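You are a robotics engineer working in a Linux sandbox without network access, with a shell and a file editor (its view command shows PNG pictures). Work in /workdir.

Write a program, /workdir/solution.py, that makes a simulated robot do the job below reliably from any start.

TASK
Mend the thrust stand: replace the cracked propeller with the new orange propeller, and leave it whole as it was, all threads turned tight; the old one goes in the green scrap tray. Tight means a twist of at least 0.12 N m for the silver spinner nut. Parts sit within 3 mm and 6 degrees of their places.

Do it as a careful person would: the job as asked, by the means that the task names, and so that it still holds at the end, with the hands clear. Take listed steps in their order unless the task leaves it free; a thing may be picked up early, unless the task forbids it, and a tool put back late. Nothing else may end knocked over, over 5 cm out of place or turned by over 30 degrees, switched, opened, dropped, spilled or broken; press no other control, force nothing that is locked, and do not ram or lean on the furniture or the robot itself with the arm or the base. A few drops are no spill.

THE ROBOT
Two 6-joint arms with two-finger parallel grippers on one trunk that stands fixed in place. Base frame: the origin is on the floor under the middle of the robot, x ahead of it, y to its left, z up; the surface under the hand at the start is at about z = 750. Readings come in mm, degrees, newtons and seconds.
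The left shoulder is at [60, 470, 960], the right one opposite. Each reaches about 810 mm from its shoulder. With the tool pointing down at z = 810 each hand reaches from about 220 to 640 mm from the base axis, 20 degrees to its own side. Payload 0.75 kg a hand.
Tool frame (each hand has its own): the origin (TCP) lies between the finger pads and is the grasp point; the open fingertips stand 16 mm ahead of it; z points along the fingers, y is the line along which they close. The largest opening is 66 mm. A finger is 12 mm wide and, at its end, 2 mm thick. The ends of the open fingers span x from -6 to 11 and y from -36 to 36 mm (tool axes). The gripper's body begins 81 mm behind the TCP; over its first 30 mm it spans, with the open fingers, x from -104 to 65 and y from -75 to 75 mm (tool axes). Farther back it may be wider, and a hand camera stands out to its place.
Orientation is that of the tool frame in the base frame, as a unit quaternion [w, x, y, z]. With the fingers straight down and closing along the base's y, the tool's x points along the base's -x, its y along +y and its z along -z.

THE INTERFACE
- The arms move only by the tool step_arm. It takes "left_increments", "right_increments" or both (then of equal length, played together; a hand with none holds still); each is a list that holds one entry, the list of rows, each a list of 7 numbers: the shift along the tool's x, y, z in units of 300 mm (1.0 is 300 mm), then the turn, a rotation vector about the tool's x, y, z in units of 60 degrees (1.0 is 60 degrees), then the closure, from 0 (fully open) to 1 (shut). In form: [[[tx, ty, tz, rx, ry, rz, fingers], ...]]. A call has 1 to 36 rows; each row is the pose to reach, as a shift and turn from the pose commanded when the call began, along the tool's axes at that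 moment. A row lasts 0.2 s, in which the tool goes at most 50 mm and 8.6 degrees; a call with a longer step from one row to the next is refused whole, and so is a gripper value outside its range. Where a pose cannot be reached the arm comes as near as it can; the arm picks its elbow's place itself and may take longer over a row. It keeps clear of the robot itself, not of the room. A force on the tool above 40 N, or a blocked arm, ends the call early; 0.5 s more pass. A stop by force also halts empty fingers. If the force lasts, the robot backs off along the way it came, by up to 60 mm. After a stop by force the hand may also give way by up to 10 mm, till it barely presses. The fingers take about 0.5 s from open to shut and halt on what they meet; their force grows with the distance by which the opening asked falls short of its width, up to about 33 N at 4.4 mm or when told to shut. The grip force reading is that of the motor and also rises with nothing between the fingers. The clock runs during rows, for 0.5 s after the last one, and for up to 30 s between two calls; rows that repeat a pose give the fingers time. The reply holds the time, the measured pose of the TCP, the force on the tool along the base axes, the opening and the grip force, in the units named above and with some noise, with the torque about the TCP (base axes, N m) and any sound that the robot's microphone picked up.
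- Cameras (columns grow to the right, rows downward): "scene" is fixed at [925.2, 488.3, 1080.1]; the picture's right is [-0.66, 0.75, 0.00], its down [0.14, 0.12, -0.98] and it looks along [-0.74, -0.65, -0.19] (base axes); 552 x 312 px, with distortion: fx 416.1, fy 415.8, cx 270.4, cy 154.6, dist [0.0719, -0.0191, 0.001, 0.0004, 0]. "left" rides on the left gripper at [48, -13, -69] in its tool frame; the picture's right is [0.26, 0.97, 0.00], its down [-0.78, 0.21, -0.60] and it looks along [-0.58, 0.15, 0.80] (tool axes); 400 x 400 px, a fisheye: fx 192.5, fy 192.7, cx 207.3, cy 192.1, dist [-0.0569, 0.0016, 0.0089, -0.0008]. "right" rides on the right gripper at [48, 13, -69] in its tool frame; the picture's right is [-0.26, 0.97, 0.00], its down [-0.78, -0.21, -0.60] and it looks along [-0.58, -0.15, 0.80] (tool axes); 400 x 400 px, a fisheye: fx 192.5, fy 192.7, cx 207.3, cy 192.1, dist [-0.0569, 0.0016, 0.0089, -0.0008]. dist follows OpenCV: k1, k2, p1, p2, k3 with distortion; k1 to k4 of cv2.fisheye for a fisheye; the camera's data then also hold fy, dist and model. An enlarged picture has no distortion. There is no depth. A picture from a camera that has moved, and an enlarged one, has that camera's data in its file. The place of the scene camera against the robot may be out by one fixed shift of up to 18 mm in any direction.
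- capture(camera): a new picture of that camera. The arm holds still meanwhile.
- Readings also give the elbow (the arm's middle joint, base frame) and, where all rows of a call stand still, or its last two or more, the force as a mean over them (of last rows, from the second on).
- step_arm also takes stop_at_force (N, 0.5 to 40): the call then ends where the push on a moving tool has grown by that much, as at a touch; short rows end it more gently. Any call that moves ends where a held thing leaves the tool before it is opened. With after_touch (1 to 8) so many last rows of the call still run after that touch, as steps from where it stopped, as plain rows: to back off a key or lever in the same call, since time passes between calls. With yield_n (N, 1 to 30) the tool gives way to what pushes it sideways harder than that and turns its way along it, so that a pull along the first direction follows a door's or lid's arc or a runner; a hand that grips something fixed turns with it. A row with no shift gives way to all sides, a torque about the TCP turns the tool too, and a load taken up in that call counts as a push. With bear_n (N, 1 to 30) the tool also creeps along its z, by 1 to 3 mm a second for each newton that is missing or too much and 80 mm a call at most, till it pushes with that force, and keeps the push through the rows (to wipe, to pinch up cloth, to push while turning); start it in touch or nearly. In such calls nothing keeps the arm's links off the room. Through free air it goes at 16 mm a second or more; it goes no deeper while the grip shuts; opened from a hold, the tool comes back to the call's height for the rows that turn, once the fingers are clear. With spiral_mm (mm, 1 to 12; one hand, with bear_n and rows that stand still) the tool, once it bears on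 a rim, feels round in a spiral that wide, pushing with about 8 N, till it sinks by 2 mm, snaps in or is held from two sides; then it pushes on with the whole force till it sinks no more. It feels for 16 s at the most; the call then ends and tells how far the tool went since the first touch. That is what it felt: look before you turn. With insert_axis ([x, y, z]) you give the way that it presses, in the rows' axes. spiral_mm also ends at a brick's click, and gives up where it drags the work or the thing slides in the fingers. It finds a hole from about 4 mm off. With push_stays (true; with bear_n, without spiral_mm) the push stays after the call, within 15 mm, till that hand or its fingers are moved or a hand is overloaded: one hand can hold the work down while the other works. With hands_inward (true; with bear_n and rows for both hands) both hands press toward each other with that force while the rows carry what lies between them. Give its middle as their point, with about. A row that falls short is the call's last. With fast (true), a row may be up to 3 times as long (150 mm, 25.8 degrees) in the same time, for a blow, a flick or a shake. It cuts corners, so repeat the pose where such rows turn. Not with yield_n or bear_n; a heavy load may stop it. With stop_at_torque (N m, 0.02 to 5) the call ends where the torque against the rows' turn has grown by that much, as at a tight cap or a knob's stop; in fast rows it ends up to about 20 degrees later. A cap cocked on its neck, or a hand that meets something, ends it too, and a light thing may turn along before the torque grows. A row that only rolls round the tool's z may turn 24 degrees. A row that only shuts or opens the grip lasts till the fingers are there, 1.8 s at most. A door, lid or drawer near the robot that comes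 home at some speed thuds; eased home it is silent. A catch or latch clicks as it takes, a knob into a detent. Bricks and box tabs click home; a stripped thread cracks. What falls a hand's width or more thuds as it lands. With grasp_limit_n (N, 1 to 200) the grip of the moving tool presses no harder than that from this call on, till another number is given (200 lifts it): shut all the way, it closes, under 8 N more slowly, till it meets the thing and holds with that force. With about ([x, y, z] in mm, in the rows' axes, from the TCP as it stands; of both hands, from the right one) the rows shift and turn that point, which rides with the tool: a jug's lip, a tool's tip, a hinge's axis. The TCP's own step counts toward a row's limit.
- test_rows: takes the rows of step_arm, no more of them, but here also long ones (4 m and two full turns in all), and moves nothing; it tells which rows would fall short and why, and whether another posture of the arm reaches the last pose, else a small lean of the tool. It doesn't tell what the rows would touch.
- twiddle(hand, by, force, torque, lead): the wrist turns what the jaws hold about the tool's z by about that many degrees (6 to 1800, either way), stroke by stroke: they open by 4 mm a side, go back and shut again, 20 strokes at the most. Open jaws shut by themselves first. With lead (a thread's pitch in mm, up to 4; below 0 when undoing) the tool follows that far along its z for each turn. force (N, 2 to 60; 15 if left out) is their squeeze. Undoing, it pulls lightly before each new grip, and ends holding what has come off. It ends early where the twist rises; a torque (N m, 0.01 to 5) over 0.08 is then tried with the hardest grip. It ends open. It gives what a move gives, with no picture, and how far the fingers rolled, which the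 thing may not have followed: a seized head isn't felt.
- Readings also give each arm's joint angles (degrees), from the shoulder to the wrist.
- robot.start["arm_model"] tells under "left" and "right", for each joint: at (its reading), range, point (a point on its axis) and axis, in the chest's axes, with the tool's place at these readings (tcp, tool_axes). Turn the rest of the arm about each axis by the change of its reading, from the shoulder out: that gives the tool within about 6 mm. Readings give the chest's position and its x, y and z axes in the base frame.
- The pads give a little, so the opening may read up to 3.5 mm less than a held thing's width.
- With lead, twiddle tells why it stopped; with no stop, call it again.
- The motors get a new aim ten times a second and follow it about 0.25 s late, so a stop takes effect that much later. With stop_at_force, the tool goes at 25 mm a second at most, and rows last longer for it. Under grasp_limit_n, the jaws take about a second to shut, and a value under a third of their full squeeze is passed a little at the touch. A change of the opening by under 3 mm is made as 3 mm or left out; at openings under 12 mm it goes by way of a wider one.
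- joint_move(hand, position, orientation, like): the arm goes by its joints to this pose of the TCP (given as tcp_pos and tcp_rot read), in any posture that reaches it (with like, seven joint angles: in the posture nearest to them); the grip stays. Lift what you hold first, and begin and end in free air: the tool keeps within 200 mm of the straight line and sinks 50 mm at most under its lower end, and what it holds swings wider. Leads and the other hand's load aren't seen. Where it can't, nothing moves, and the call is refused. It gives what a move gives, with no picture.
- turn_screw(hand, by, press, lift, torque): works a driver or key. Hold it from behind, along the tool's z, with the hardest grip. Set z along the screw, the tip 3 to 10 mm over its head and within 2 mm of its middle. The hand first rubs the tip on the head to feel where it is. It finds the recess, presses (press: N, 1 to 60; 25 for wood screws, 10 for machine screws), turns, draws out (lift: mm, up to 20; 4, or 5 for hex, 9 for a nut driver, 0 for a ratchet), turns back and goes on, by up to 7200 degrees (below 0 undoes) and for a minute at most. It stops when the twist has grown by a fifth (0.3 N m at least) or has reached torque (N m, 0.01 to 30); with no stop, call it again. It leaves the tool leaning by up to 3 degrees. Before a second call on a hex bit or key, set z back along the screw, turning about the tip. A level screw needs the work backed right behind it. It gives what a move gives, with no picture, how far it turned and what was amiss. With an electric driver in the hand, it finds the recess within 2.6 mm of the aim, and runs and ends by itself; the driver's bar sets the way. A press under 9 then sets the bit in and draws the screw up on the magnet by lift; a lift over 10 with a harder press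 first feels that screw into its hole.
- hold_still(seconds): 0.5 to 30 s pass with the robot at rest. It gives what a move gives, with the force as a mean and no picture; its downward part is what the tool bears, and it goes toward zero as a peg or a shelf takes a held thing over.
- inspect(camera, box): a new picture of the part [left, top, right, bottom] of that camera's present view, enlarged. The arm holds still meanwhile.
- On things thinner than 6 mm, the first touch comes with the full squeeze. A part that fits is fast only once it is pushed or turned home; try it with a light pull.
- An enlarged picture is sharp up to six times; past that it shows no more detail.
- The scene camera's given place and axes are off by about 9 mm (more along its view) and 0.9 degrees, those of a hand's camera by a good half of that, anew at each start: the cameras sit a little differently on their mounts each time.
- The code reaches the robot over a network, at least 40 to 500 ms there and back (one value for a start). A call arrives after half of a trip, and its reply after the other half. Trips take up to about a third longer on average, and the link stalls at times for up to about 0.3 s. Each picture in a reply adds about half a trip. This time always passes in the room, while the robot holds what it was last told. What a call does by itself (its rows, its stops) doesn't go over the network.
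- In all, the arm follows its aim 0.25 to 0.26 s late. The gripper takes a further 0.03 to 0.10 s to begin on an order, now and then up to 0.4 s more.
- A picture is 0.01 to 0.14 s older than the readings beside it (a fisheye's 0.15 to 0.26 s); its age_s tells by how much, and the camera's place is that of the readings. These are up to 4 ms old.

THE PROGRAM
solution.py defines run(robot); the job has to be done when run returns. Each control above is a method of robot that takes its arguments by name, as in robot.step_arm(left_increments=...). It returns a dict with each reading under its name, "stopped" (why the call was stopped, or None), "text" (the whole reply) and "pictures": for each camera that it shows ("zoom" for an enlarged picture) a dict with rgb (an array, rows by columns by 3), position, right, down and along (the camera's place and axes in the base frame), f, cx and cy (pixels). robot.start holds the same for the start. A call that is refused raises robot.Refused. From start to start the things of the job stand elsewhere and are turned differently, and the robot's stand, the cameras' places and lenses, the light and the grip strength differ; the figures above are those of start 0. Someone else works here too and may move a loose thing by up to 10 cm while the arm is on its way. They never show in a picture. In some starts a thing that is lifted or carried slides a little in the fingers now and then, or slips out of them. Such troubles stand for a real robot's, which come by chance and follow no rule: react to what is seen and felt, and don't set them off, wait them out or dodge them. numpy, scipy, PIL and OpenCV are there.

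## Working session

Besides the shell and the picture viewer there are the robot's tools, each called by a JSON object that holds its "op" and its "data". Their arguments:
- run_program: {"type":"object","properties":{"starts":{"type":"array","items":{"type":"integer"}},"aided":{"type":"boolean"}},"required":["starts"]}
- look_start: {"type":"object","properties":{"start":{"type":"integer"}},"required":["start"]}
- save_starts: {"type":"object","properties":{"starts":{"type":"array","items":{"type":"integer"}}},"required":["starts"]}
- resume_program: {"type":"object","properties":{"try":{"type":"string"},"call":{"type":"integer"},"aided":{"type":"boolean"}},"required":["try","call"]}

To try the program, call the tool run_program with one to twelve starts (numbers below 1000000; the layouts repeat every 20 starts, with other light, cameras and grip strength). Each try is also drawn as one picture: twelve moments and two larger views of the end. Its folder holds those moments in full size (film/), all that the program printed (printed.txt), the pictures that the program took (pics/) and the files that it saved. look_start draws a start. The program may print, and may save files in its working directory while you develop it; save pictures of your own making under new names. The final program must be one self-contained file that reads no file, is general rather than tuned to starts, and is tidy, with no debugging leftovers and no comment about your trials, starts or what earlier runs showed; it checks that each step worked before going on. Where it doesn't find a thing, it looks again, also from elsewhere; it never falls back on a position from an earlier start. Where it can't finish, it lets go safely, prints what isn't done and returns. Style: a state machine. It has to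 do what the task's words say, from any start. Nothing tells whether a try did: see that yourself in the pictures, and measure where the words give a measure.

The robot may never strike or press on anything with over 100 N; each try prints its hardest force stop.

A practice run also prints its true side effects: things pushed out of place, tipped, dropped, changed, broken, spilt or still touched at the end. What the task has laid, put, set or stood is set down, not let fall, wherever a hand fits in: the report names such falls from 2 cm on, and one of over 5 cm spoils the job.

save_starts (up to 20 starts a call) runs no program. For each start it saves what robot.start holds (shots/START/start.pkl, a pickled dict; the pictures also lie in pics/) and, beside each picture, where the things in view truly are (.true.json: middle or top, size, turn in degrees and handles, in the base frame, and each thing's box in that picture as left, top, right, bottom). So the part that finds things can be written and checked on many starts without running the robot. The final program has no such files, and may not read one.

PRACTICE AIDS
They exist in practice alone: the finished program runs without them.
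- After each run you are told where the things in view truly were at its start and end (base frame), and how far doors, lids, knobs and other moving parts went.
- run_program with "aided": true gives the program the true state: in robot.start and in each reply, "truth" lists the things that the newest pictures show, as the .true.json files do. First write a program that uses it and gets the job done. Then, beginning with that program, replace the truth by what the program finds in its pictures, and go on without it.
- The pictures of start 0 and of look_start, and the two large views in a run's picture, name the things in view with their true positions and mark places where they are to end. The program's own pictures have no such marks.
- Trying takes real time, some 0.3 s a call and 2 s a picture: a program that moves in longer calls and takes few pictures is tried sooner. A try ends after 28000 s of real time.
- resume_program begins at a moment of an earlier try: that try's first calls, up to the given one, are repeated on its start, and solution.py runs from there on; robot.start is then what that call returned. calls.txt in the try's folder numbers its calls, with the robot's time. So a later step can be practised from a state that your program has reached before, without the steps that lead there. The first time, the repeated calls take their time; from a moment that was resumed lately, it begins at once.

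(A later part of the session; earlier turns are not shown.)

```bash
cd /workdir && cat src/c_shapes.py src/d_arm.py
```

```text
# ---------------------------------------------------------------- the shapes of the things
# A part's frame lies in the middle of its underside. The stand's lies on the bench under
# the shaft, with the long side of its plate along y. A propeller's blades lie along its x.

BENCH_Z = 750.0
PLATE_HALF, PLATE_TOP = (55.0, 65.0), 19.6
SHAFT_RADIUS, SHAFT_TOP = 2.5, 111.0
SEAT = {"propeller": 85.0, "washer": 94.0, "nut": 103.0}
RADIUS = {"propeller": 9.5, "washer": 11.0, "nut": 11.9}
HEIGHT = {"propeller": 9.0, "washer": 9.0, "nut": 28.0}
KNURL_FOOT, KNURL_TOP = 3.3, 14.1
BLADE_SPAN = 89.0
PEG_SEAT = 18.0
TRAY_HALF, TRAY_RIM, TRAY_FLOOR = (105.0, 45.0), 22.0, 4.0
TIP_Z, TIP_X, TIP_HALF = 16.0, 2.55, 5.0
BODIES = {"propeller": [(9.5, 0, 9)], "washer": [(11, 0, 9)],
          "nut": [(11.9, KNURL_FOOT, KNURL_TOP), (10, KNURL_TOP, 19), (8.3, 19, 23), (5.5, 23, 27)]}


def finger_corners(opening, side, rise):
    """The corners of a finger's silhouette, up to some mm above its tip."""
    outer = np.array([TIP_X + TIP_HALF, side * (opening / 2 + 1.66), TIP_Z])
    front = np.array([TIP_X + TIP_HALF, side * opening / 2, TIP_Z])
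    back = np.array([TIP_X - TIP_HALF, side * opening / 2, TIP_Z])
    return (outer + rise * np.array([0.196, side * 0.436, -1]), outer, front, back,
            back + rise * np.array([-0.341, side * 0.091, -1]))


def fingers_outline(opening):
    edges = []
    for side in (-1, 1):
        outer_end, outer, front, back, back_end = finger_corners(opening, side, 23)
        edges += [line(outer, outer_end, (1, side / 2, 0.5), DARK, 14),
                  line(back, back_end, (-1, -side, 0), DARK, 14),
                  line(back + X / 2, front - X / 2, (0, -side, 0.3), DARK, 8)]
    return np.vstack(edges)


def fingers_screen(mount, opening):
    """Tells which points in the camera's frame have a finger before or just beside them."""
    hulls = []
    for side in (-1, 1):
        corners = apply(inverse(mount), finger_corners(opening, side, 62))
        hulls.append(cv2.convexHull((corners[:, :2] / corners[:, 2:]).astype(np.float32))[:, 0])

    def screen(points):
        flat = points[:, :2] / np.maximum(points[:, 2:], 1e-3)
        hidden = np.zeros(len(points), bool)
        for hull in hulls:
            inward = unit(np.roll(hull, -1, 0) - hull)[:, ::-1] * (-1, 1)
            hidden |= (((flat[:, None] - hull) * inward).sum(-1) > -0.008).all(1)
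        return hidden
    return screen


def behind_part(eye, points, kind, margin=0.0):
    """Which points are hidden by a part; all is in the part's frame."""
    hidden = behind_drums(eye, points, [(r + margin, foot, top) for r, foot, top in BODIES[kind]])
    if kind == "propeller":
        sight = eye - points
        crossing = np.abs(points + sight * (4.5 - points[:, 2:]) / sight[:, 2:])
        width = np.interp(crossing[:, 0], (7, 10, 30, 50, 89, 93), (0, 5, 11, 12, 7, 0))
        hidden |= (crossing[:, 1] < width) & (points[:, 2] < 4)
    return hidden


def part_screen(pose, kind):
    """Tells which points are hidden by a part at this pose; all is in the camera's frame."""
    to_part = inverse(pose)
    return lambda points: behind_part(to_part[:3, 3], apply(to_part, points), kind, 0.8)


def plate_outline(eye, mirrors=0.0):
    return slab(eye, PLATE_HALF, 3.0, PLATE_TOP, 1.6, BLUISH, mirrors=mirrors)


def placed(pose, outline):
    """An outline carried into the frame in which its shape has this pose."""
    rotation = pose[:3, :3].T
    return np.c_[apply(pose, outline[:, :3]), outline[:, 3:6] @ rotation, outline[:, 6:9] @ rotation, outline[:, 9:]]


def nut_outline(eye):
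    radius = RADIUS["nut"]
    return drum(eye, radius, KNURL_FOOT, KNURL_TOP, ANY, 72)


def stand_shape(stack):
    """The stand's shape with these parts on its shaft (kind: pose in the stand's frame)."""
    motor = [(18.85, 47.6, 52.1), (13.8, 58.1, 80.5), (8.0, 80.5, 85.0), (SHAFT_RADIUS, 85.0, SHAFT_TOP)]

    def shape(eye):
        edges = [plate_outline(eye, 0.35), arc(eye, 18.85, 52.1, False, np.negative(BLUE)),
                 arc(eye, 18.85, 47.6, True, np.negative(BLUE)), drum(eye, 13.8, 58.1, 80.5, DARK)]
        if "nut" in stack:
            edges.append(placed(stack["nut"], nut_outline(apply(inverse(stack["nut"]), eye))))
        if "washer" in stack:
            edges.append(drum(eye, RADIUS["washer"], SEAT["washer"], SEAT["nut"]))
        elif "propeller" in stack:
            edges.append(drum(eye, RADIUS["propeller"], SEAT["propeller"], SEAT["washer"], ORANGE))
        else:
            edges.append(drum(eye, 8.0, 81.0, 85.0, np.negative(DARK), 32))
        outline = np.vstack(edges)
        hidden = behind_drums(eye, outline[:, :3], motor)
        for kind, pose in stack.items():
            hidden |= behind_part(apply(inverse(pose), eye), apply(inverse(pose), outline[:, :3]), kind)
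        return outline[~hidden]
    return shape


# ---------------------------------------------------------------- an arm

DOWN = frame(np.diag([-1.0, 1.0, -1.0]))
FULL_OPENING = 66.0


class Chain:
    """An arm's kinematics, as its readings go."""

    def __init__(self, start, side):
        model = start["arm_model"][side]
        self.used = [i for i, axis in enumerate(model["axis"]) if any(axis)]
        chest = from_axes(start["chest axes"], start["chest position"])
        self.zero = np.array(model["at"])[self.used]
        self.limits = np.array(model["range"])[self.used]
        self.points = apply(chest, model["point"])[self.used]
        self.axes = unit(np.array(model["axis"])[self.used]) @ chest[:3, :3].T
        self.tool = chest @ from_axes(np.array(model["tool_axes"]).T, model["tcp"])
        shoulder, elbow, _, wrist = self.points[1:5]
        self.shoulder = shoulder
        self.stretch = length(elbow - shoulder) + length(wrist - elbow)
        self.wrist = apply(inverse(self.tool), wrist)

    def forward(self, angles):
        """The tool's pose, and how it shifts and turns for a degree at each joint."""
        turns = Rotation.from_rotvec(self.axes * (angles - self.zero)[:, None], degrees=True).as_matrix()
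        pose, axes, points = np.eye(4), [], []
        for rotation, axis, point in zip(turns, self.axes, self.points):
            axes.append(pose[:3, :3] @ axis)
            points.append(apply(pose, point))
            pose = pose @ frame(rotation, point - rotation @ point)
        pose = pose @ self.tool
        return pose, np.c_[np.radians(np.cross(axes, pose[:3, 3] - points)), axes].T

    def solve(self, goal, angles):
        """The joint angles that come nearest to a pose."""
        scale = np.array([1, 1, 1, 10, 10, 10])
        for _ in range(60):
            pose, slope = self.forward(angles)
            slope, miss = slope * scale[:, None], difference(goal, pose) * scale
            step = np.linalg.solve(slope.T @ slope + 0.01 * np.eye(6), slope.T @ miss)
            before, angles = angles, np.clip(angles + step * min(1, 15 / max(np.abs(step).max(), 1e-9)),
                                             *self.limits.T)
            if np.abs(angles - before).max() < 1e-3:
                break
        return angles

    def spare_reach(self, pose):
        return self.stretch - length(apply(pose, self.wrist) - self.shoulder)


class Arm:
    """Moves one hand to true poses, and takes its pictures."""

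    DEAD_BAND = np.array([0.4, 1.3, 0.75, 0.35, 0.15, 0.5])
    ERROR_SIZE = np.array([0.6, 0.6, 0.6, 2.0, 2.0, 2.0, 5.0, 5.0, 5.0, 1.0])

    def __init__(self, robot, side):
        self.robot, self.side = robot, side
        self.outward = 1 if side == "left" else -1
        self.chain = Chain(robot.start, side)
        self.read(robot.start)
        self.aim = self.reading
        self.slack = np.full(6, 0.5)
        self.closure = 1 - self.opening / FULL_OPENING
        self.given_mount = inverse(self.reading) @ View(robot.start["pictures"][side]).pose
        self.mount = self.given_mount
        self.errors = np.zeros(10)
        self.held = None

    # What the readings mean

    def read(self, reply):
        w, *xyz = reply[self.side + "_tcp_rot"]
        self.reading = frame(Rotation.from_quat([*xyz, w]).as_matrix(), reply[self.side + "_tcp_pos"])
        self.angles = self.chain.solve(self.reading, np.array(reply[self.side + "_joint angles"])[self.chain.used])
        self.opening = reply[self.side + "_opening"]
        return reply

    def corrected(self, reading, errors):
        """The true pose for a reading, if the joints and the arm's footing are off by these errors."""
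        angles = self.chain.solve(reading, self.angles)
        bent = self.chain.forward(angles + errors[:6])[0] @ inverse(self.chain.forward(angles)[0]) @ reading
        return displaced(bent, np.r_[errors[6:9], 0, 0, errors[9]])

    @property
    def pose(self):
        return self.corrected(self.reading, self.errors)

    def reading_for(self, goal):
        reading = goal
        for _ in range(4):
            reading = displaced(reading, difference(goal, self.corrected(reading, self.errors)))
        return reading

    def learn(self, view, camera):
        """Change the errors as little as will explain this true pose of the camera."""
        for _ in range(3):
            miss, slope = jacobian(lambda e: difference(self.corrected(view.reading, e) @ self.mount, camera),
                                   self.errors)
            self.errors = self.errors - self.ERROR_SIZE * np.linalg.lstsq(slope * self.ERROR_SIZE, miss, rcond=None)[0]
        view.pose = camera

    def spare_reach(self, goal):
        return self.chain.spare_reach(self.reading_for(goal))

    # Pictures

    def place_view(self, picture):
        view = View(picture)
        view.reading = view.pose @ inverse(self.given_mount)
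        view.pose = self.corrected(view.reading, self.errors) @ self.mount
        view.screens = [fingers_screen(self.mount, self.opening)]
        return view

    def look(self, points=None, margin=8):
        """A new picture: the whole view, or enlarged to just hold these points."""
        if points is None:
            return self.place_view(self.robot.capture(camera=self.side)["pictures"][self.side])
        whole = View(self.robot.start["pictures"][self.side])
        pixels = whole.project(apply(inverse(self.pose @ self.mount), points))
        half = np.clip(np.ptp(pixels, axis=0).max() / 2 + margin, 34, 110)
        middle = np.clip((pixels.min(0) + pixels.max(0)) / 2, half + 1, whole.size - half - 1)
        box = [int(round(v)) for v in (*(middle - half), *(middle + half))]
        return self.place_view(self.robot.inspect(camera=self.side, box=box)["pictures"]["zoom"])

    def calibrate(self):
        """Find how the camera sits on the hand, from the open fingers in its picture."""
        outline = fingers_outline(self.opening)
        view = self.look(apply(self.pose, fingers_outline(self.opening)[:, :3] * (1, 0.8, 0) + TIP_Z * Z), 32)
        view.screens = []
        given = inverse(self.given_mount)
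        rough = search(view, [shift(z=z) @ given for z in range(-14, 15, 2)], lambda eye: outline, 54, 3)
        pose, share, count = fit(view, rough, lambda eye: outline, (8, 8, 8, 0.3, 0.3, 0.3))
        note("calibrate", self.side, share, count, untwist(self.given_mount) - untwist(inverse(pose)))
        if share < 0.8 or count < 40:
            return False
        self.mount = inverse(pose)
        return True

    # Motion

    def play(self, aims, **options):
        """Send the commanded pose through these aims (as read), one to a row."""
        steps = np.array([untwist(inverse(self.aim) @ aim) for aim in aims])
        steps[:, 5] = np.unwrap(steps[:, 5], period=360)
        rows = [[*(step / (300, 300, 300, 60, 60, 60)).tolist(), float(self.closure)] for step in steps]
        angles, asked = self.angles, self.chain.solve(self.aim, self.angles)
        reply = self.read(self.robot.step_arm(**{self.side + "_increments": [rows]}, **options))
        self.torque = reply[self.side + "_torque"] @ self.reading[:3, 2]
        wound = self.chain.solve(aims[-1], self.angles) - asked - (self.angles - angles)
        self.slack = np.clip(self.slack + wound / self.DEAD_BAND, 0, 1)
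        self.aim = aims[-1]
        if reply["stopped"] or options.get("bear_n") or "out of reach" in reply["text"]:
            self.lose_aim()
        return reply

    def lose_aim(self):
        """After a call that set its own commands, take the reading for the commanded pose."""
        self.aim, self.slack = self.reading, np.full(6, 0.5)

    def aim_for(self, goal, firmness=1.0):
        """The command that brings the tool to a pose (as read) through the joints' dead bands."""
        needed = self.chain.solve(goal, self.angles) - self.angles
        take_up = np.where(needed > 0, 1 - self.slack, -self.slack) * self.DEAD_BAND
        take_up *= firmness * np.clip(np.abs(needed) / 0.08, 0, 1)
        asked = self.chain.solve(self.aim, self.angles)
        return displaced(self.aim, difference(self.chain.forward(asked + needed + take_up)[0],
                                              self.chain.forward(asked)[0]))

    def move(self, *goals, pace=30.0, **options):
        """Go along straight lines through these true poses, by pace mm a row."""
        readings = [self.reading_for(goal) for goal in goals]
        aims, here = [], self.aim
        for target in readings[:-1] + [self.aim_for(readings[-1])]:
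            way = difference(target, here)
            count = int(max(length(way[:3]) / pace, length(way[3:]) / 7.5)) + 1
            aims += [displaced(here, way * k / count) for k in range(1, count + 1)] + [target]
            here = target
        for first in range(0, len(aims), 36):
            reply = self.play(aims[first:first + 36], **options)
            if reply["stopped"]:
                break
        return reply

    def settle(self, goal, sideways=1.0, upright=1.0, point=(0, 0, TIP_Z), tries=10):
        """Correct in small steps until a point of the tool is that near to its place."""
        for _ in range(tries):
            miss = difference(goal @ shift(*point), self.pose @ shift(*point))
            note("  settle", miss)
            if length(miss[:2]) < sideways and abs(miss[2]) < upright and length(miss[3:]) < 1.0:
                return True
            if length(miss[:3]) > 15:
                return False
            self.move(goal, pace=10.0)
        return False

    def roll_room(self, sign):
        """How far the wrist can still roll that way about the tool's z."""
        sense = np.sign(self.chain.axes[-1] @ self.chain.tool[:3, 2])
        return self.chain.limits[-1, 1] - 10 - sign * sense * self.angles[-1]

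    def roll(self, by, advance=0.0, pace=22.0, **options):
        """Roll about the tool's z and advance along it, by pace degrees a row."""
        count = int(abs(by) / pace) + 1
        shares = [*(np.arange(1, count + 1) / count), 1]
        return self.play([self.aim @ twist(np.array([0, 0, advance, 0, 0, by]) * s) for s in shares], **options)

    def set_fingers(self, opening, **options):
        self.closure = float(np.clip(1 - opening / FULL_OPENING, 0, 1))
        return self.play([self.aim] * 3, **options)
```

```bash
cd /workdir && cat src/x0.py src/x1.py src/dev.py build.sh tools.py mont.py
```

```text
def stand_points(stand):
    return apply(stand,[(x*55,y*65,20) for x in(-1,1) for y in(-1,1)]+[(0,0,135)])
def sight(arm,stack,first=False):
    stand=arm.stand
    view=arm.look(stand_points(stand),25 if first else 8)
    shape=stand_shape(stack); exp=inverse(view.pose)@stand
    if first:
        poses=[shift(*(exp[:3,3]*(s-1)))@exp@turn(Z*a) for s in(.92,.96,1,1.04,1.08) for a in(-6,-3,0,3,6)]
        rough=search(view,poses,plate_outline,60,3)
        rough,*_=fit(view,rough,plate_outline,(10,10,10,5,5,5),(8,6,4,3))
        mid=shift(z=PLATE_TOP)
        rough=pick(view,rough,[mid@turn((*t,0))@inverse(mid) for t in grid(4,.4)],shape,1.5)
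        pose,share,n=fit(view,rough,shape,(10,10,10,5,5,5),(4,3,2,2))
    else:
        rough=search(view,[exp@turn(Z*a) for a in(-3,0,3)],shape,16,2)
        pose,share,n=fit(view,rough,shape,(10,10,1.5,.4,.4,5),(4,3,2,2))
    seen=view.pose@pose; top=apply(seen,Z*SHAFT_TOP)
    level=shift(top[0],top[1],BENCH_Z)@turn(Z*heading(seen[:3,0]))
    cam=level@inverse(pose); note('sight',share,n,'arm',difference(cam@inverse(arm.mount),view.pose@inverse(arm.mount)),'stand',difference(level,stand))
    if share>.6: arm.learn(view,cam); arm.stand=level
    return view
def tool_at(p,yaw=0,lean=0,x=0):
    return shift(*p)@turn(Z*yaw)@DOWN@turn(Y*lean)@shift(-x,0,-TIP_Z)
def run(robot):
    L,R=Arm(robot,'left'),Arm(robot,'right')
    S=np.array(robot.truth['thrust stand']['centre']); stand=shift(S[0],S[1],750)
    A,B=(L,R) if S[1]>0 else (R,L); A.stand=stand
    B.move(tool_at([300,B.outward*280,980]))
    A.move(stand@tool_at([20,A.outward*10,180]))
    A.calibrate()
    stack={k:shift(z=SEAT[k])@turn(Z*90) for k in SEAT}
    sight(A,stack,True); sight(A,stack)
    g=A.stand@tool_at([0,0,140]); A.move(g); A.settle(g,2,3); sight(A,stack)
    A.set_fingers(44)
    g=A.stand@tool_at([0,0,106]); A.move(g,pace=10); A.settle(g,1.5,1.5)
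    sc=View(robot.start['pictures']['scene']); u,v=sc.pixels(apply(stand,[0,0,110])); box=[int(a) for a in(u-46,v-26,u+46,v+26)]
    z=106
    for k in range(12):
        A.roll(A.roll_room(1)); stack['nut']=shift(z=z-3)
        sight(A,stack)
        robot.inspect(camera='scene',box=box)
        z=robot.truth['silver spinner nut']['centre'][2]-761
        if abs(z-110)>8: break
        yaw=heading(-A.pose[:3,0]); g=A.stand@tool_at([0,0,z],yaw)
        A.settle(g,.8,1)
        r=A.set_fingers(0); p0=A.pose
        by=-A.roll_room(-1); r=A.roll(by,by/360*.8); p1=A.pose
        note('stroke',k,by,'moved',difference(p1,p0),'tq',A.torque,'lag',untwist(inverse(A.reading)@A.aim),r[A.side+'_force'],A.opening)
        A.set_fingers(44)
    A.look(stand_points(stand)); A.look(apply(A.pose,[(-16,-16,16),(16,16,-10)]))

# ---- development only
import pickle as _pickle, traceback as _tb
_OUT=[]
def note(*a):
    _OUT.append(' '.join(np.array2string(x,precision=2,suppress_small=True,max_line_width=250) if isinstance(x,np.ndarray) else '%.2f'%x if isinstance(x,(float,np.floating)) else str(x) for x in a))
class _Rec:
    def __init__(s,r):
        s._r=r; s.start=r.start; s.Refused=r.Refused; s.calls=[]; s.old={}; s.truth={}; s._t(r.start)
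    def _t(s,rep):
        s.seen={}
        for t in rep.get('truth') or []:
            if 'centre' in t: s.truth[t['name']]=t; s.seen[t['name']]=t
    def __getattr__(s,n):
        def f(**k):
            try: rep=getattr(s._r,n)(**k)
            except s.Refused as e:
                s.calls.append((n,k,('refused',str(e)))); note('REFUSED',n,str(e)); raise
            s.calls.append((n,k,rep)); s._t(rep)
            extra=[l for l in rep['text'].split('\n') if not any(w in l.split(':')[0] for w in ('time_s','mean force','_tcp_','_force','_torque','_opening','_joint angles','_elbow','joints allow','chest ','times; it has','taken','truth'))]
            opts={a:b for a,b in k.items() if 'increments' not in a and a not in('camera','box')}
            if extra or opts or rep.get('stopped'):
                h=k.get('hand') or ('left' if 'left_increments' in k else 'right')
                note('#%d'%len(s.calls),n,opts,'|',rep.get('stopped'),extra,rep.get(h+'_tcp_pos'),'F',rep.get(h+'_force'),'open',rep.get(h+'_opening'),rep.get(h+'_grasp_force'))
            tr={n_:(t['centre'],t['yaw'],t['tilt']) for n_,t in s.seen.items() if n_ in('new orange propeller','blue thrust washer','silver spinner nut','cracked propeller','thrust stand','propeller peg','green scrap tray')}
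            ch={k_:v for k_,v in tr.items() if s.old.get(k_)!=v}; s.old.update(tr)
            if rep.get('pictures'):
                note('#%d'%len(s.calls),n,k.get('camera'),*[f'{k_}:{v}' for k_,v in ch.items()])
            return rep
        return f
_main=run
def run(robot):
    r=_Rec(robot)
    try: _main(r)
    except Exception:
        note(_tb.format_exc()); print(_tb.format_exc()[-600:])
    finally:
        _pickle.dump((r.start,r.calls),open('log.pkl','wb')); open('notes.txt','w').write('\n'.join(_OUT)+'\n')
#!/bin/bash
cd /workdir/src; cat a_geom.py b_view.py c_shapes.py d_arm.py "$@" dev.py > ../solution.py; cd ..; python3 -c "import solution"
import pickle, numpy as np, cv2, importlib, sys, glob
import solution as S
from solution import *
np.set_printoptions(precision=2,suppress=True,linewidth=220)
class End(Exception): pass
class Replay:
    class Refused(Exception): pass
    def __init__(s,run,upto=None):
        s.start,s.calls=pickle.load(open(f'runs/{run}/log.pkl','rb')); s.i=0; s.upto=upto
    def __getattr__(s,n):
        def f(**k):
            if s.i>=len(s.calls) or (s.upto and s.i>=s.upto): raise End()
            m,kk,rep=s.calls[s.i]
            if m!=n: raise End(f'diverged at {s.i+1}: {n} for {m}')
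            s.i+=1
            if isinstance(rep,tuple): raise s.Refused(rep[1])
            return rep
        return f
def overlay(view,pose,shape,sc=2,col=(0,255,0),im=None,edges=True):
    if im is None: im=cv2.resize(view.rgb.astype(np.uint8),None,fx=sc,fy=sc,interpolation=cv2.INTER_CUBIC)
    o=visible_outline(view,pose,shape)
    if len(o)==0: return im
    u=view.project(apply(pose,o[:,:3])); q,n,w=find_edges(view,pose,o,2); ok=(length(q-u)<1)&(w>0)
    for p,k in zip(u,ok): cv2.circle(im,tuple(int(round(a*16)) for a in (p+.5)*sc-.5),20,col if k or not edges else (255,0,0),-1,cv2.LINE_AA,4)
    return im
def sheet(ims,out,cols=3,labels=None):
    h=max(i.shape[0] for i in ims); w=max(i.shape[1] for i in ims); cols=min(cols,len(ims))
    W=np.zeros((h*((len(ims)+cols-1)//cols),w*cols,3),np.uint8)
    for k,i in enumerate(ims):
        i=i.copy()
        if labels: cv2.putText(i,str(labels[k]),(3,14),0,.45,(255,255,0),1,cv2.LINE_AA)
        W[k//cols*h:k//cols*h+i.shape[0],k%cols*w:k%cols*w+i.shape[1]]=i
    cv2.imwrite(out,W[...,::-1])
FITS=[]
def record_fits():
    f0=S.fit
    def f(view,pose,shape,*a,**k):
        r=f0(view,pose,shape,*a,**k); FITS.append((view,pose,shape,r,CUR[0].i if CUR else 0,list(view.screens))); return r
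    S.fit=f
CUR=[]
def replay(run,upto=None):
    r=Replay(run,upto); CUR[:]=[r]; S._OUT.clear()
    try: S._main(S._Rec(r))
    except End as e: S._OUT.append(str(e))
    return r
import sys
from PIL import Image, ImageDraw
def mont(files,out,cols=3,scale=1.0,crop=None):
    ims=[Image.open(f).convert('RGB') for f in files]
    if crop: ims=[i.crop(crop) for i in ims]
    ims=[i.resize((int(i.width*scale),int(i.height*scale)),Image.LANCZOS) for i in ims]
    w=max(i.width for i in ims);h=max(i.height for i in ims)
    W=Image.new('RGB',(w*min(cols,len(ims)),h*((len(ims)+cols-1)//cols)))
    for k,i in enumerate(ims):
        ImageDraw.Draw(i).text((3,3),files[k].split('/')[-1],fill=(255,255,0))
        W.paste(i,((k%cols)*w,(k//cols)*h))
    W.save(out)
if __name__=='__main__':
    mont(sys.argv[4:],sys.argv[1],int(sys.argv[2]),float(sys.argv[3]))
```

```bash
cd /workdir && ls runs/008_start7 runs/008_start7/pics | head -100; cat runs/008_start7/notes.txt | cut -c1-220 | head -90; python3 -c "
import pickle
s,c=pickle.load(open('runs/008_start7/log.pkl','rb'))
for i,(n,k,r) in enumerate(c):
    if isinstance(r,dict) and r.get('truth'):
        t=[(x['centre'],x['yaw'],x['tilt']) for x in r['truth'] if x['name']=='silver spinner nut']
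        print(i+1,n,k.get('camera'),t, r['time_s'])
" | head -60
```

```text
runs/008_start7:
calls.txt
film
film.png
log.pkl
notes.txt
pics
printed.txt
solution.py

runs/008_start7/pics:
000_left.json
000_left.png
000_right.json
000_right.png
000_scene.json
000_scene.png
003_zoom.json
003_zoom.png
004_zoom.json
004_zoom.png
005_zoom.json
005_zoom.png
008_zoom.json
008_zoom.png
015_zoom.json
015_zoom.png
016_zoom.json
016_zoom.png
026_zoom.json
026_zoom.png
027_zoom.json
027_zoom.png
036_zoom.json
036_zoom.png
037_zoom.json
037_zoom.png
046_zoom.json
046_zoom.png
047_zoom.json
047_zoom.png
055_zoom.json
055_zoom.png
056_zoom.json
056_zoom.png
073_zoom.json
073_zoom.png
074_zoom.json
074_zoom.png
083_zoom.json
083_zoom.png
084_zoom.json
084_zoom.png
097_zoom.json
097_zoom.png
098_zoom.json
098_zoom.png
110_zoom.json
110_zoom.png
111_zoom.json
111_zoom.png
123_zoom.json
123_zoom.png
124_zoom.json
124_zoom.png
133_zoom.json
133_zoom.png
134_zoom.json
134_zoom.png
142_zoom.json
142_zoom.png
143_zoom.json
143_zoom.png
150_zoom.json
150_zoom.png
151_zoom.json
151_zoom.png
#3 inspect left
calibrate left 1.00 72 [-3.48  0.83  1.49  0.   -0.02 -0.41]
#4 inspect left
sight 0.87 201 arm [ 3.71  3.2   1.83 -2.16  2.5  -0.05] stand [ 6.89  4.37  0.    0.    0.   -3.17]
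#5 inspect left
sight 0.87 201 arm [ 0.16  0.04 -0.06 -0.03  0.11 -0.  ] stand [-0.14  0.13  0.    0.    0.    0.01]
  settle [-0.02  0.77  1.28 -0.38  0.09  0.06]
#7 inspect left
sight 0.89 194 arm [-0.16  0.11 -0.01 -0.15 -0.21  0.  ] stand [ 0.6  -0.42  0.    0.    0.   -0.01]
  settle [ 0.69 -2.14  3.81 -0.38 -0.3  -0.02]
  settle [ 0.57 -2.92  1.94 -0.72 -0.42  0.01]
  settle [ 0.11 -0.45  1.24 -0.27  0.03 -0.  ]
#13 inspect left
sight 0.74 154 arm [-0.03 -0.02 -0.    0.11 -0.18 -0.  ] stand [-1.5  -0.61  0.    0.    0.    0.03]
#14 inspect scene
  settle [-2.48  0.69  0.71 -0.01  0.48 -3.15]
  settle [ 0.28 -0.83  3.16 -0.3  -0.05  0.29]
  settle [ 0.47  0.58  0.21  0.06 -0.08  0.04]
stroke 0 -331.06 moved [  0.13   0.4    1.23   0.16   0.19 -28.93] tq 0.09 lag [  2.99   0.87 -10.57   0.08   1.71   0.09] [2.1, -1.4, 0.0] 21.20
#21 inspect left
sight 0.74 154 arm [ 0.01 -0.01 -0.03  0.04  0.03  0.  ] stand [ 0.04 -0.06  0.    0.    0.    0.09]
#22 inspect scene
  settle [-0.54  0.56 -2.84  0.21  0.11 -3.06]
  settle [ 0.19  0.08 -1.57  0.19 -0.04  0.42]
  settle [0.17 0.13 0.34 0.08 0.01 0.41]
stroke 1 -332.41 moved [ -0.06  -0.16   0.6    0.02  -0.08 -27.53] tq 0.05 lag [ 0.98  2.23  0.73 -0.19  0.28  0.03] [-3.4, 6.4, 0.0] 22.80
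#29 inspect left
sight 0.77 162 arm [ 0.08 -0.06 -0.26  0.28  0.38  0.  ] stand [ 0.22 -0.51  0.    0.    0.   -0.1 ]
#30 inspect scene
  settle [ 0.48 -0.43  1.65 -0.64 -0.4  -3.16]
  settle [-0.66  1.46  1.83  0.22  0.07 -0.08]
  settle [ 0.26 -0.03  0.53  0.23  0.07  0.02]
stroke 2 -332.34 moved [ -0.34  -0.58   1.05  -0.09  -0.24 -28.43] tq 0.07 lag [-1.05  0.03 -8.32 -0.02  0.42 -0.56] [4.9, -8.0, 0.0] 21.40
#37 inspect left
sight 0.76 162 arm [-0.01  0.05  0.36 -0.2  -0.04  0.  ] stand [-0.84  0.59  0.    0.    0.    0.06]
#38 inspect scene
  settle [-0.08 -1.46 -1.86 -0.01  0.08 -3.11]
  settle [-0.43 -0.51 -1.    0.16  0.08 -0.24]
stroke 3 -331.57 moved [  0.1    1.26   0.66   0.41   0.35 -29.16] tq 0.11 lag [ 3.45  2.98  0.29 -0.05  0.87  0.04] [-0.3, 1.6, 6.8] 21.20
#44 inspect left
sight 0.76 159 arm [ 0.01  0.01 -0.26 -0.04  0.03 -0.  ] stand [ 0.38  0.13  0.    0.    0.   -0.05]
#45 inspect scene
  settle [-0.15  1.83 -0.14  0.28  0.06 -3.16]
  settle [ 0.05  1.42 -0.15  0.21  0.05  0.18]
  settle [-0.78  0.32 -0.38 -0.07  0.29 -0.02]
  settle [ 0.15 -0.49  1.51 -0.12  0.19 -0.09]
  settle [ 0.91 -0.41  1.25  0.02 -0.1   0.58]
  settle [ 0.2  -0.69 -1.58 -0.06 -0.32  0.36]
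  settle [-2.01 -0.68 -0.96 -0.03  0.4  -0.28]
  settle [ 0.08 -0.94  1.74 -0.18 -0.28 -0.08]
  settle [ 0.05 -1.12  1.49 -0.35 -0.09 -0.18]
  settle [ 0.02  0.05  0.87 -0.1  -0.07 -0.18]
stroke 4 -331.72 moved [ -0.07   0.     0.94   0.16   0.01 -28.63] tq 0.07 lag [  3.33   2.76 -12.27  -0.06   1.73   0.08] [3.8, -3.4, 0.5] 22.80
#59 inspect left
sight 0.78 167 arm [ 0.   -0.02  0.25  0.06  0.01  0.  ] stand [-0.05  0.05  0.    0.    0.    0.07]
#60 inspect scene
  settle [-0.11  2.9  -2.53  0.59  0.02 -3.08]
  settle [-0.22  0.54 -0.46  0.09  0.2   0.19]
stroke 5 -332.26 moved [ -0.04  -0.49   0.66  -0.03  -0.17 -28.36] tq 0.10 lag [-1.89 -0.33 -4.04 -0.08  0.09 -0.54] [4.4, -9.1, 0.8] 21.80
#66 inspect left
sight 0.77 164 arm [ 0.   -0.06 -0.05  0.23  0.01  0.  ] stand [ 0.11 -0.88  0.    0.    0.   -0.13]
#67 inspect scene
  settle [ 0.11 -2.32 -0.29 -0.51  0.02 -3.21]
  settle [-1.18  0.79 -2.32  0.32  0.37 -0.09]
  settle [ 0.12  2.19 -2.02  0.52 -0.08  0.28]
  settle [-0.39  1.32 -1.08  0.3   0.01  0.02]
  settle [-0.31 -0.8   1.27 -0.02  0.15  0.15]
  settle [ 1.4  -1.63  1.11 -0.39 -0.45  0.02]
  settle [ 0.27  0.04 -0.07 -0.   -0.11  0.02]
stroke 6 -332.22 moved [ -0.29  -0.18   1.52   0.23  -0.05 -27.71] tq 0.03 lag [ 2.71  1.37 -8.82  0.07  1.35 -0.1 ] [-0.9, 0.9, -0.5] 21.80
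#78 inspect left
sight 0.74 159 arm [-0.05  0.12 -0.01 -0.37 -0.15  0.  ] stand [0.21 0.66 0.   0.   0.   0.12]
#79 inspect scene
  settle [-1.19  3.17 -3.3   0.92  0.58 -3.09]
  settle [ 0.41  0.38 -1.38  0.05  0.16  0.16]
  settle [ 1.35 -1.13  1.82 -0.49 -0.23  0.31]
  settle [-0.29  0.94  1.56  0.22 -0.02  0.14]
  settle [-0.19 -0.66  1.49 -0.23 -0.21 -0.1 ]
  settle [-0.64 -0.02 -0.51 -0.04 -0.05 -0.3 ]
stroke 7 -331.75 moved [ -0.12  -0.1    0.39  -0.16   0.02 -28.86] tq 0.06 lag [-0.88  0.7  -8.88  0.08  0.65 -0.61] [1.6, -1.7, -0.4] 23.00
#89 inspect left
sight 0.76 163 arm [ 0.02 -0.05  0.04  0.17  0.05  0.  ] stand [-0.31  0.17  0.    0.    0.   -0.06]
#90 inspect scene
  settle [-0.39 -0.13 -2.11 -0.06  0.12 -3.16]
  settle [ 0.72 -0.68  0.74  0.03 -0.08  0.  ]
  settle [ 1.2  -2.05  0.75 -0.27 -0.2   0.01]
  settle [-1.61  0.18 -0.59 -0.34  0.19  0.19]
  settle [-1.45  3.02 -0.46  0.57  0.31  0.01]
  settle [ 0.32 -0.15  0.82  0.14 -0.12  0.  ]
stroke 8 -331.75 moved [ -0.09   0.08   1.85   0.19   0.08 -28.8 ] tq 0.11 lag [-0.86 -0.06 -7.34  0.05  0.69 -0.59] [0.7, -0.5, 0.0] 21.20
1 step_arm None [([325.0, 30.0, 867.0], -90.0, 0)] 2.0
2 step_arm None [([325.0, 30.0, 867.0], -90.0, 0)] 3.6Traceback (most recent call last):
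  File "<string>", line 7, in <module>
    print(i+1,n,k.get('camera'),t, r['time_s'])
                                   ~^^^^^^^^^^
KeyError: 'time_s'
```

View /workdir/start0/pics/000_scene.png

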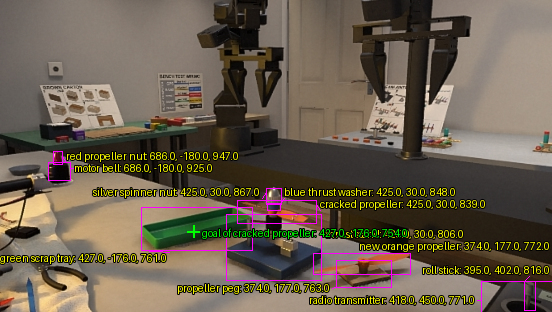

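```bash
cd /workdir && python3 -c "
import pickle
s,c=pickle.load(open('runs/008_start7/log.pkl','rb'))
old=None
for i,(n,k,r) in enumerate(c):
    if isinstance(r,dict) and r.get('truth'):
        t=[(x['centre'],x['yaw'],x['tilt']) for x in r['truth'] if x['name']=='silver spinner nut']
        if t!=old: print(i+1,n,k.get('camera'),t, r.get('time_s'))
        old=t
print([x for x in c[-1][2]['truth']])
"; cat runs/008_start7/printed.txt; tail -5 runs/008_start7/calls.txt
python3 mont.py tmp/m.png 4 0.7 runs/008_start7/pics/{016,027,037,047,056,074,084,098,111,124,134,143}_zoom.png
```

```text
1 step_arm None [([325.0, 30.0, 867.0], -90.0, 0)] 2.0
18 step_arm None [([325.0, 30.0, 868.0], -140.0, 0)] 23.1
26 step_arm None [([325.0, 30.0, 869.0], -169.0, 0)] 36.6
33 step_arm None [([325.0, 30.0, 869.0], -168.0, 0)] 46.0
34 step_arm None [([325.0, 30.0, 869.0], 170.0, 0)] 50.1
35 step_arm None [([325.0, 30.0, 869.0], 171.0, 0)] 51.5
40 step_arm None [([325.0, 30.0, 869.0], 170.0, 0)] 58.2
41 step_arm None [([325.0, 30.0, 870.0], 130.0, 0)] 62.3
56 step_arm None [([325.0, 30.0, 871.0], 101.0, 0)] 83.2
63 step_arm None [([325.0, 30.0, 872.0], 77.0, 0)] 95.4
74 step_arm None [([325.0, 30.0, 872.0], 75.0, 0)] 109.0
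75 step_arm None [([325.0, 30.0, 873.0], 46.0, 1)] 113.1
76 step_arm None [([325.0, 30.0, 872.0], 46.0, 0)] 114.5
85 step_arm None [([325.0, 30.0, 872.0], 48.0, 0)] 125.8
86 step_arm None [([325.0, 30.0, 873.0], 19.0, 0)] 129.8
87 step_arm None [([325.0, 30.0, 872.0], 19.0, 0)] 131.4
96 step_arm None [([325.0, 30.0, 872.0], 23.0, 0)] 142.6
97 step_arm None [([325.0, 30.0, 874.0], -6.0, 0)] 146.6
98 step_arm None [([325.0, 30.0, 872.0], 0.0, 0)] 148.1
104 step_arm None [([325.0, 30.0, 872.0], -1.0, 0)] 155.9
105 step_arm None [([325.0, 30.0, 872.0], -30.0, 0)] 160.0
112 step_arm None [([325.0, 30.0, 872.0], -26.0, 0)] 169.2
113 step_arm None [([325.0, 30.0, 872.0], -55.0, 0)] 173.3
121 step_arm None [([325.0, 30.0, 873.0], -83.0, 0)] 186.7
122 step_arm None [([325.0, 30.0, 872.0], -83.0, 0)] 188.2
[{'name': 'new orange propeller', 'centre': [327.0, 176.0, 772.0], 'size': [178.0, 19.0, 9.0], 'yaw': 24.0, 'tilt': 0, 'foot_top_z': [768.0, 777.0]}, {'name': 'blue thrust washer', 'centre': [325.0, 30.0, 848.0], 'size': [22.0, 22.0, 9.0], 'yaw': -90.0, 'tilt': 0, 'foot_top_z': [844.0, 853.0]}, {'name': 'silver spinner nut', 'centre': [325.0, 30.0, 872.0], 'size': [24.0, 24.0, 28.0], 'yaw': -83.0, 'tilt': 0, 'foot_top_z': [858.0, 886.0]}, {'name': 'cracked propeller', 'centre': [325.0, 30.0, 839.0], 'size': [178.0, 19.0, 9.0], 'yaw': -90.0, 'tilt': 0, 'foot_top_z': [835.0, 844.0]}, {'name': 'green scrap tray', 'top': [346.0, -190.0, 754.0], 'size': [82.0, 202.0], 'yaw': -89.0}, {'name': 'thrust stand', 'centre': [325.0, 30.0, 806.0], 'size': [130.0, 110.0, 111.0], 'yaw': -90.0, 'tilt': 0, 'foot_top_z': [750.0, 861.0]}, {'name': 'propeller peg', 'centre': [327.0, 176.0, 763.0], 'size': [50.0, 70.0, 27.0], 'yaw': -66.0, 'tilt': 0, 'foot_top_z': [750.0, 777.0]}, {'name': 'green scrap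 tray', 'centre': [346.0, -190.0, 761.0], 'size': [90.0, 210.0, 22.0], 'yaw': -89.0, 'tilt': 0, 'foot_top_z': [750.0, 772.0]}, {'name': 'red propeller nut', 'centre': [586.0, -179.0, 947.0], 'size': [13.0, 11.0, 18.0], 'yaw': -90.0, 'tilt': 0, 'foot_top_z': [938.0, 956.0]}, {'name': 'motor bell', 'centre': [586.0, -179.0, 925.0], 'moves': 'turns', 'axis': [0.0, 0.0, 1.0], 'pivot': [586.0, -179.0, 908.0], 'now': 0.0, 'shut_open': [0.0, 360.0]}, {'name': 'long-nose pliers', 'centre': [595.0, -205.0, 759.0], 'size': [148.0, 33.0, 11.0], 'yaw': -85.0, 'tilt': 0, 'foot_top_z': [754.0, 765.0]}, {'name': 'voltage checker', 'centre': [660.0, 151.0, 756.0], 'size': [32.0, 13.0, 58.0], 'yaw': -10.0, 'tilt': 90, 'foot_top_z': [750.0, 763.0]}, {'name': 'roll stick', 'centre': [295.0, 402.0, 816.0], 'handles': [[295.0, 402.0, 821.0]], 'moves': 'turns', 'axis': [1.0, 0.0, 0.0], 'pivot': [295.0, 402.0, 788.0], 'now': -0.0, 'shut_open': [-25.0, 25.0]}, {'name': 'pliers handle', 'centre': [612.0, -189.0, 759.0], 'moves': 'turns', 'axis': [0.0, 0.0, -1.0], 'pivot': [605.0, -226.0, 755.0], 'now': -0.0, 'shut_open': [0.0, 35.0]}, {'name': 'motor bell', 'centre': [586.0, -520.0, 925.0], 'moves': 'turns', 'axis': [0.0, 0.0, 1.0], 'pivot': [586.0, -520.0, 908.0], 'now': 0.0, 'shut_open': [0.0, 360.0]}, {'name': 'blue spudger', 'centre': [652.0, -143.0, 757.0], 'size': [143.0, 7.0, 3.0], 'yaw': -106.0, 'tilt': 0, 'foot_top_z': [755.0, 759.0]}]
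120 182.7 s step_arm
121 186.7 s step_arm
122 188.2 s step_arm
123 188.3 s inspect
124 188.5 s inspect
```

View /workdir/tmp/m.png

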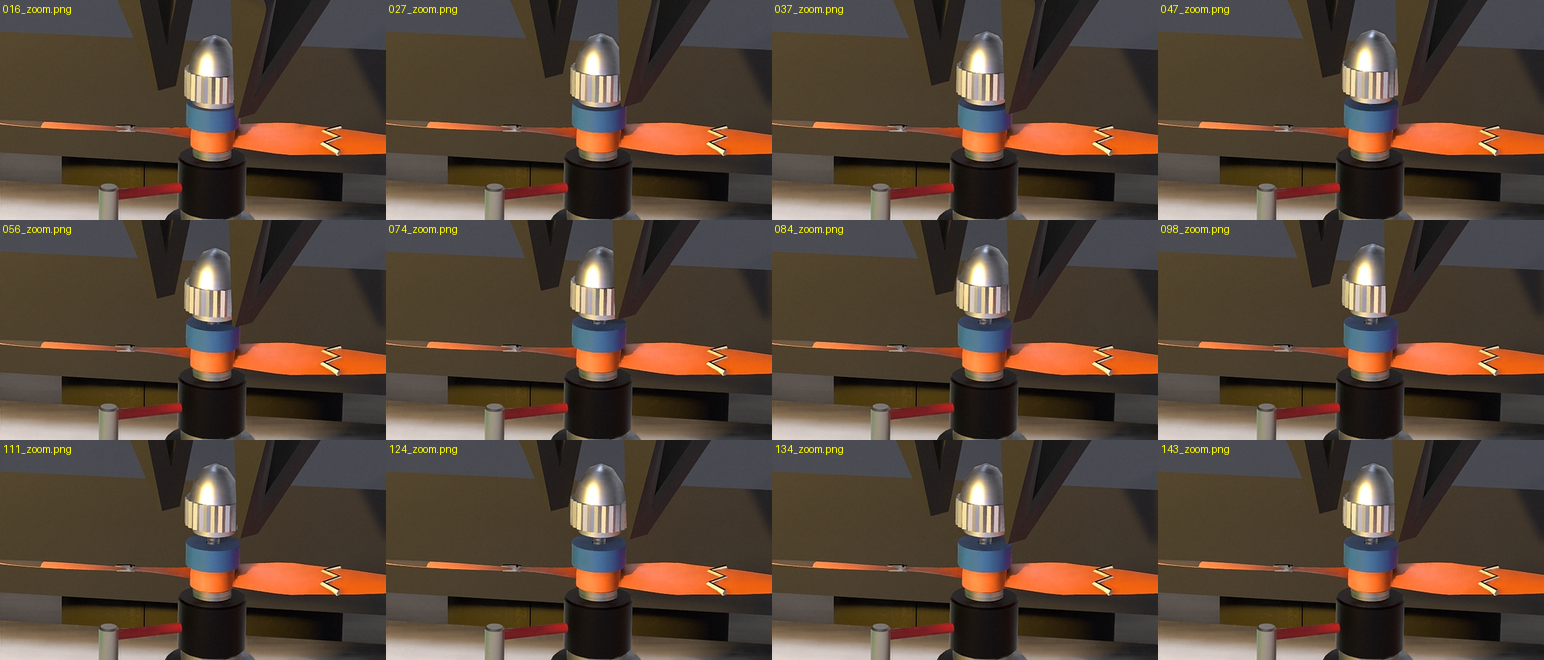

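```bash
cd /workdir && python3 mont.py tmp/m.png 4 1.0 shots/{0,3,7,14}/pics/*left.png shots/{0,3,7,14}/pics/*right.png; python3 -c "
import json,glob,pickle
for s in range(20):
    T={}
    for f in glob.glob(f'shots/{s}/pics/*.true.json'):
        d=json.load(open(f)); d=d if isinstance(d,list) else d.get('things',d)
        for t in d:
            if 'centre' in t: T[t['name']]=t
    st=pickle.load(open(f'shots/{s}/start.pkl','rb'))
    print(s,[ (T[n]['centre'][:2],T[n]['yaw']) if n in T else None for n in ('thrust stand','new orange propeller','green scrap tray')], st['chest position'], st['left_tcp_pos'],st['right_tcp_pos'])
"
```

```text
0 [([425.0, 30.0], -90.0), ([374.0, 177.0], -27.0), ([427.0, -176.0], -104.0)] [-0.1, 0.1, 959.9] [355.7, 220.5, 1041.7] [335.9, -106.8, 1022.6]
1 [([325.0, 30.0], -90.0), ([290.0, 220.0], -30.0), ([402.0, -195.0], -103.0)] [-0.1, 0.1, 959.9] [319.4, 153.7, 1061.7] [335.0, -109.0, 996.5]
2 [([325.0, -20.0], -90.0), ([357.0, 156.0], 25.0), ([363.0, -198.0], -117.0)] [-0.2, 0.1, 960.1] [323.2, 143.9, 1062.6] [353.5, -224.3, 1061.3]
3 [([325.0, 30.0], -90.0), ([422.0, 169.0], 10.0), ([368.0, -148.0], -88.0)] [0.1, 0.1, 960.0] [262.4, 124.2, 1081.8] [327.2, -131.5, 997.1]
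4 [([425.0, 30.0], -90.0), ([322.0, 193.0], 8.0), ([509.0, -139.0], -90.0)] [0.0, -0.1, 960.0] [314.7, 160.9, 1051.2] [335.5, -107.1, 996.4]
5 [([375.0, -20.0], -90.0), ([421.0, 149.0], -7.0), ([373.0, -212.0], -93.0)] [-0.1, -0.1, 960.1] [341.3, 92.7, 1033.4] [328.7, -128.2, 997.6]
6 [([325.0, 80.0], -90.0), ([380.0, 261.0], -14.0), ([341.0, -158.0], -66.0)] [-0.2, -0.1, 959.9] [374.4, 248.1, 1036.3] [348.2, -48.6, 1017.6]
7 [([325.0, 30.0], -90.0), ([327.0, 176.0], 24.0), ([346.0, -190.0], -89.0)] [-0.0, 0.1, 960.1] [328.2, 130.8, 997.1] [333.4, -114.6, 996.4]
8 [([325.0, -20.0], -90.0), ([414.0, 138.0], -10.0), ([384.0, -242.0], -106.0)] [-0.2, -0.0, 959.9] [275.3, 90.7, 1066.8] [356.3, -218.7, 1028.3]
9 [([375.0, -20.0], -90.0), ([389.0, 109.0], 17.0), ([454.0, -200.0], -114.0)] [-0.2, -0.1, 960.2] [342.0, 88.6, 996.5] [325.7, -135.4, 997.7]
10 [([325.0, 80.0], -90.0), ([404.0, 230.0], 19.0), ([323.0, -115.0], -60.0)] [0.0, -0.2, 959.9] [401.4, 270.3, 1020.3] [346.8, -58.9, 996.0]
11 [([375.0, -20.0], -90.0), ([321.0, 109.0], 5.0), ([439.0, -200.0], -97.0)] [0.0, 0.1, 960.0] [332.6, 121.2, 1051.4] [351.1, -226.3, 1071.5]
12 [([425.0, -70.0], -90.0), ([379.0, 113.0], -13.0), ([384.0, -209.0], -90.0)] [0.1, 0.0, 960.0] [337.7, 104.6, 996.8] [439.2, -291.4, 1019.7]
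13 [([425.0, 130.0], -90.0), ([494.0, 318.0], 20.0), ([472.0, -34.0], -102.0)] [0.1, 0.0, 959.9] [326.3, 262.3, 1087.0] [348.8, -49.2, 995.8]
14 [([325.0, 30.0], -90.0), ([313.0, 168.0], -33.0), ([310.0, -142.0], -80.0)] [0.1, 0.0, 959.9] [319.3, 152.4, 1055.9] [325.6, -136.9, 997.9]
15 [([375.0, 130.0], -90.0), ([294.0, 290.0], 39.0), ([421.0, -65.0], -57.0)] [-0.0, -0.0, 959.9] [324.1, 328.6, 1050.4] [348.3, -44.4, 995.6]
16 [([375.0, -70.0], -90.0), ([408.0, 94.0], -11.0), ([391.0, -278.0], -115.0)] [-0.0, 0.0, 960.0] [348.2, 56.5, 995.5] [303.4, -181.7, 1079.4]
17 [([375.0, 80.0], -90.0), ([459.0, 231.0], 4.0), ([449.0, -116.0], -116.0)] [0.1, -0.0, 960.1] [335.6, 249.1, 1030.1] [334.2, -112.2, 996.8]
18 [([375.0, 80.0], -90.0), ([351.0, 261.0], 26.0), ([448.0, -108.0], -68.0)] [0.1, 0.2, 959.9] [295.9, 195.2, 1115.2] [346.3, -64.2, 995.4]
19 [([325.0, 30.0], -90.0), ([391.0, 176.0], 9.0), ([371.0, -163.0], -82.0)] [0.0, -0.0, 960.1] [359.1, 214.4, 1032.9] [326.9, -134.0, 997.7]
```

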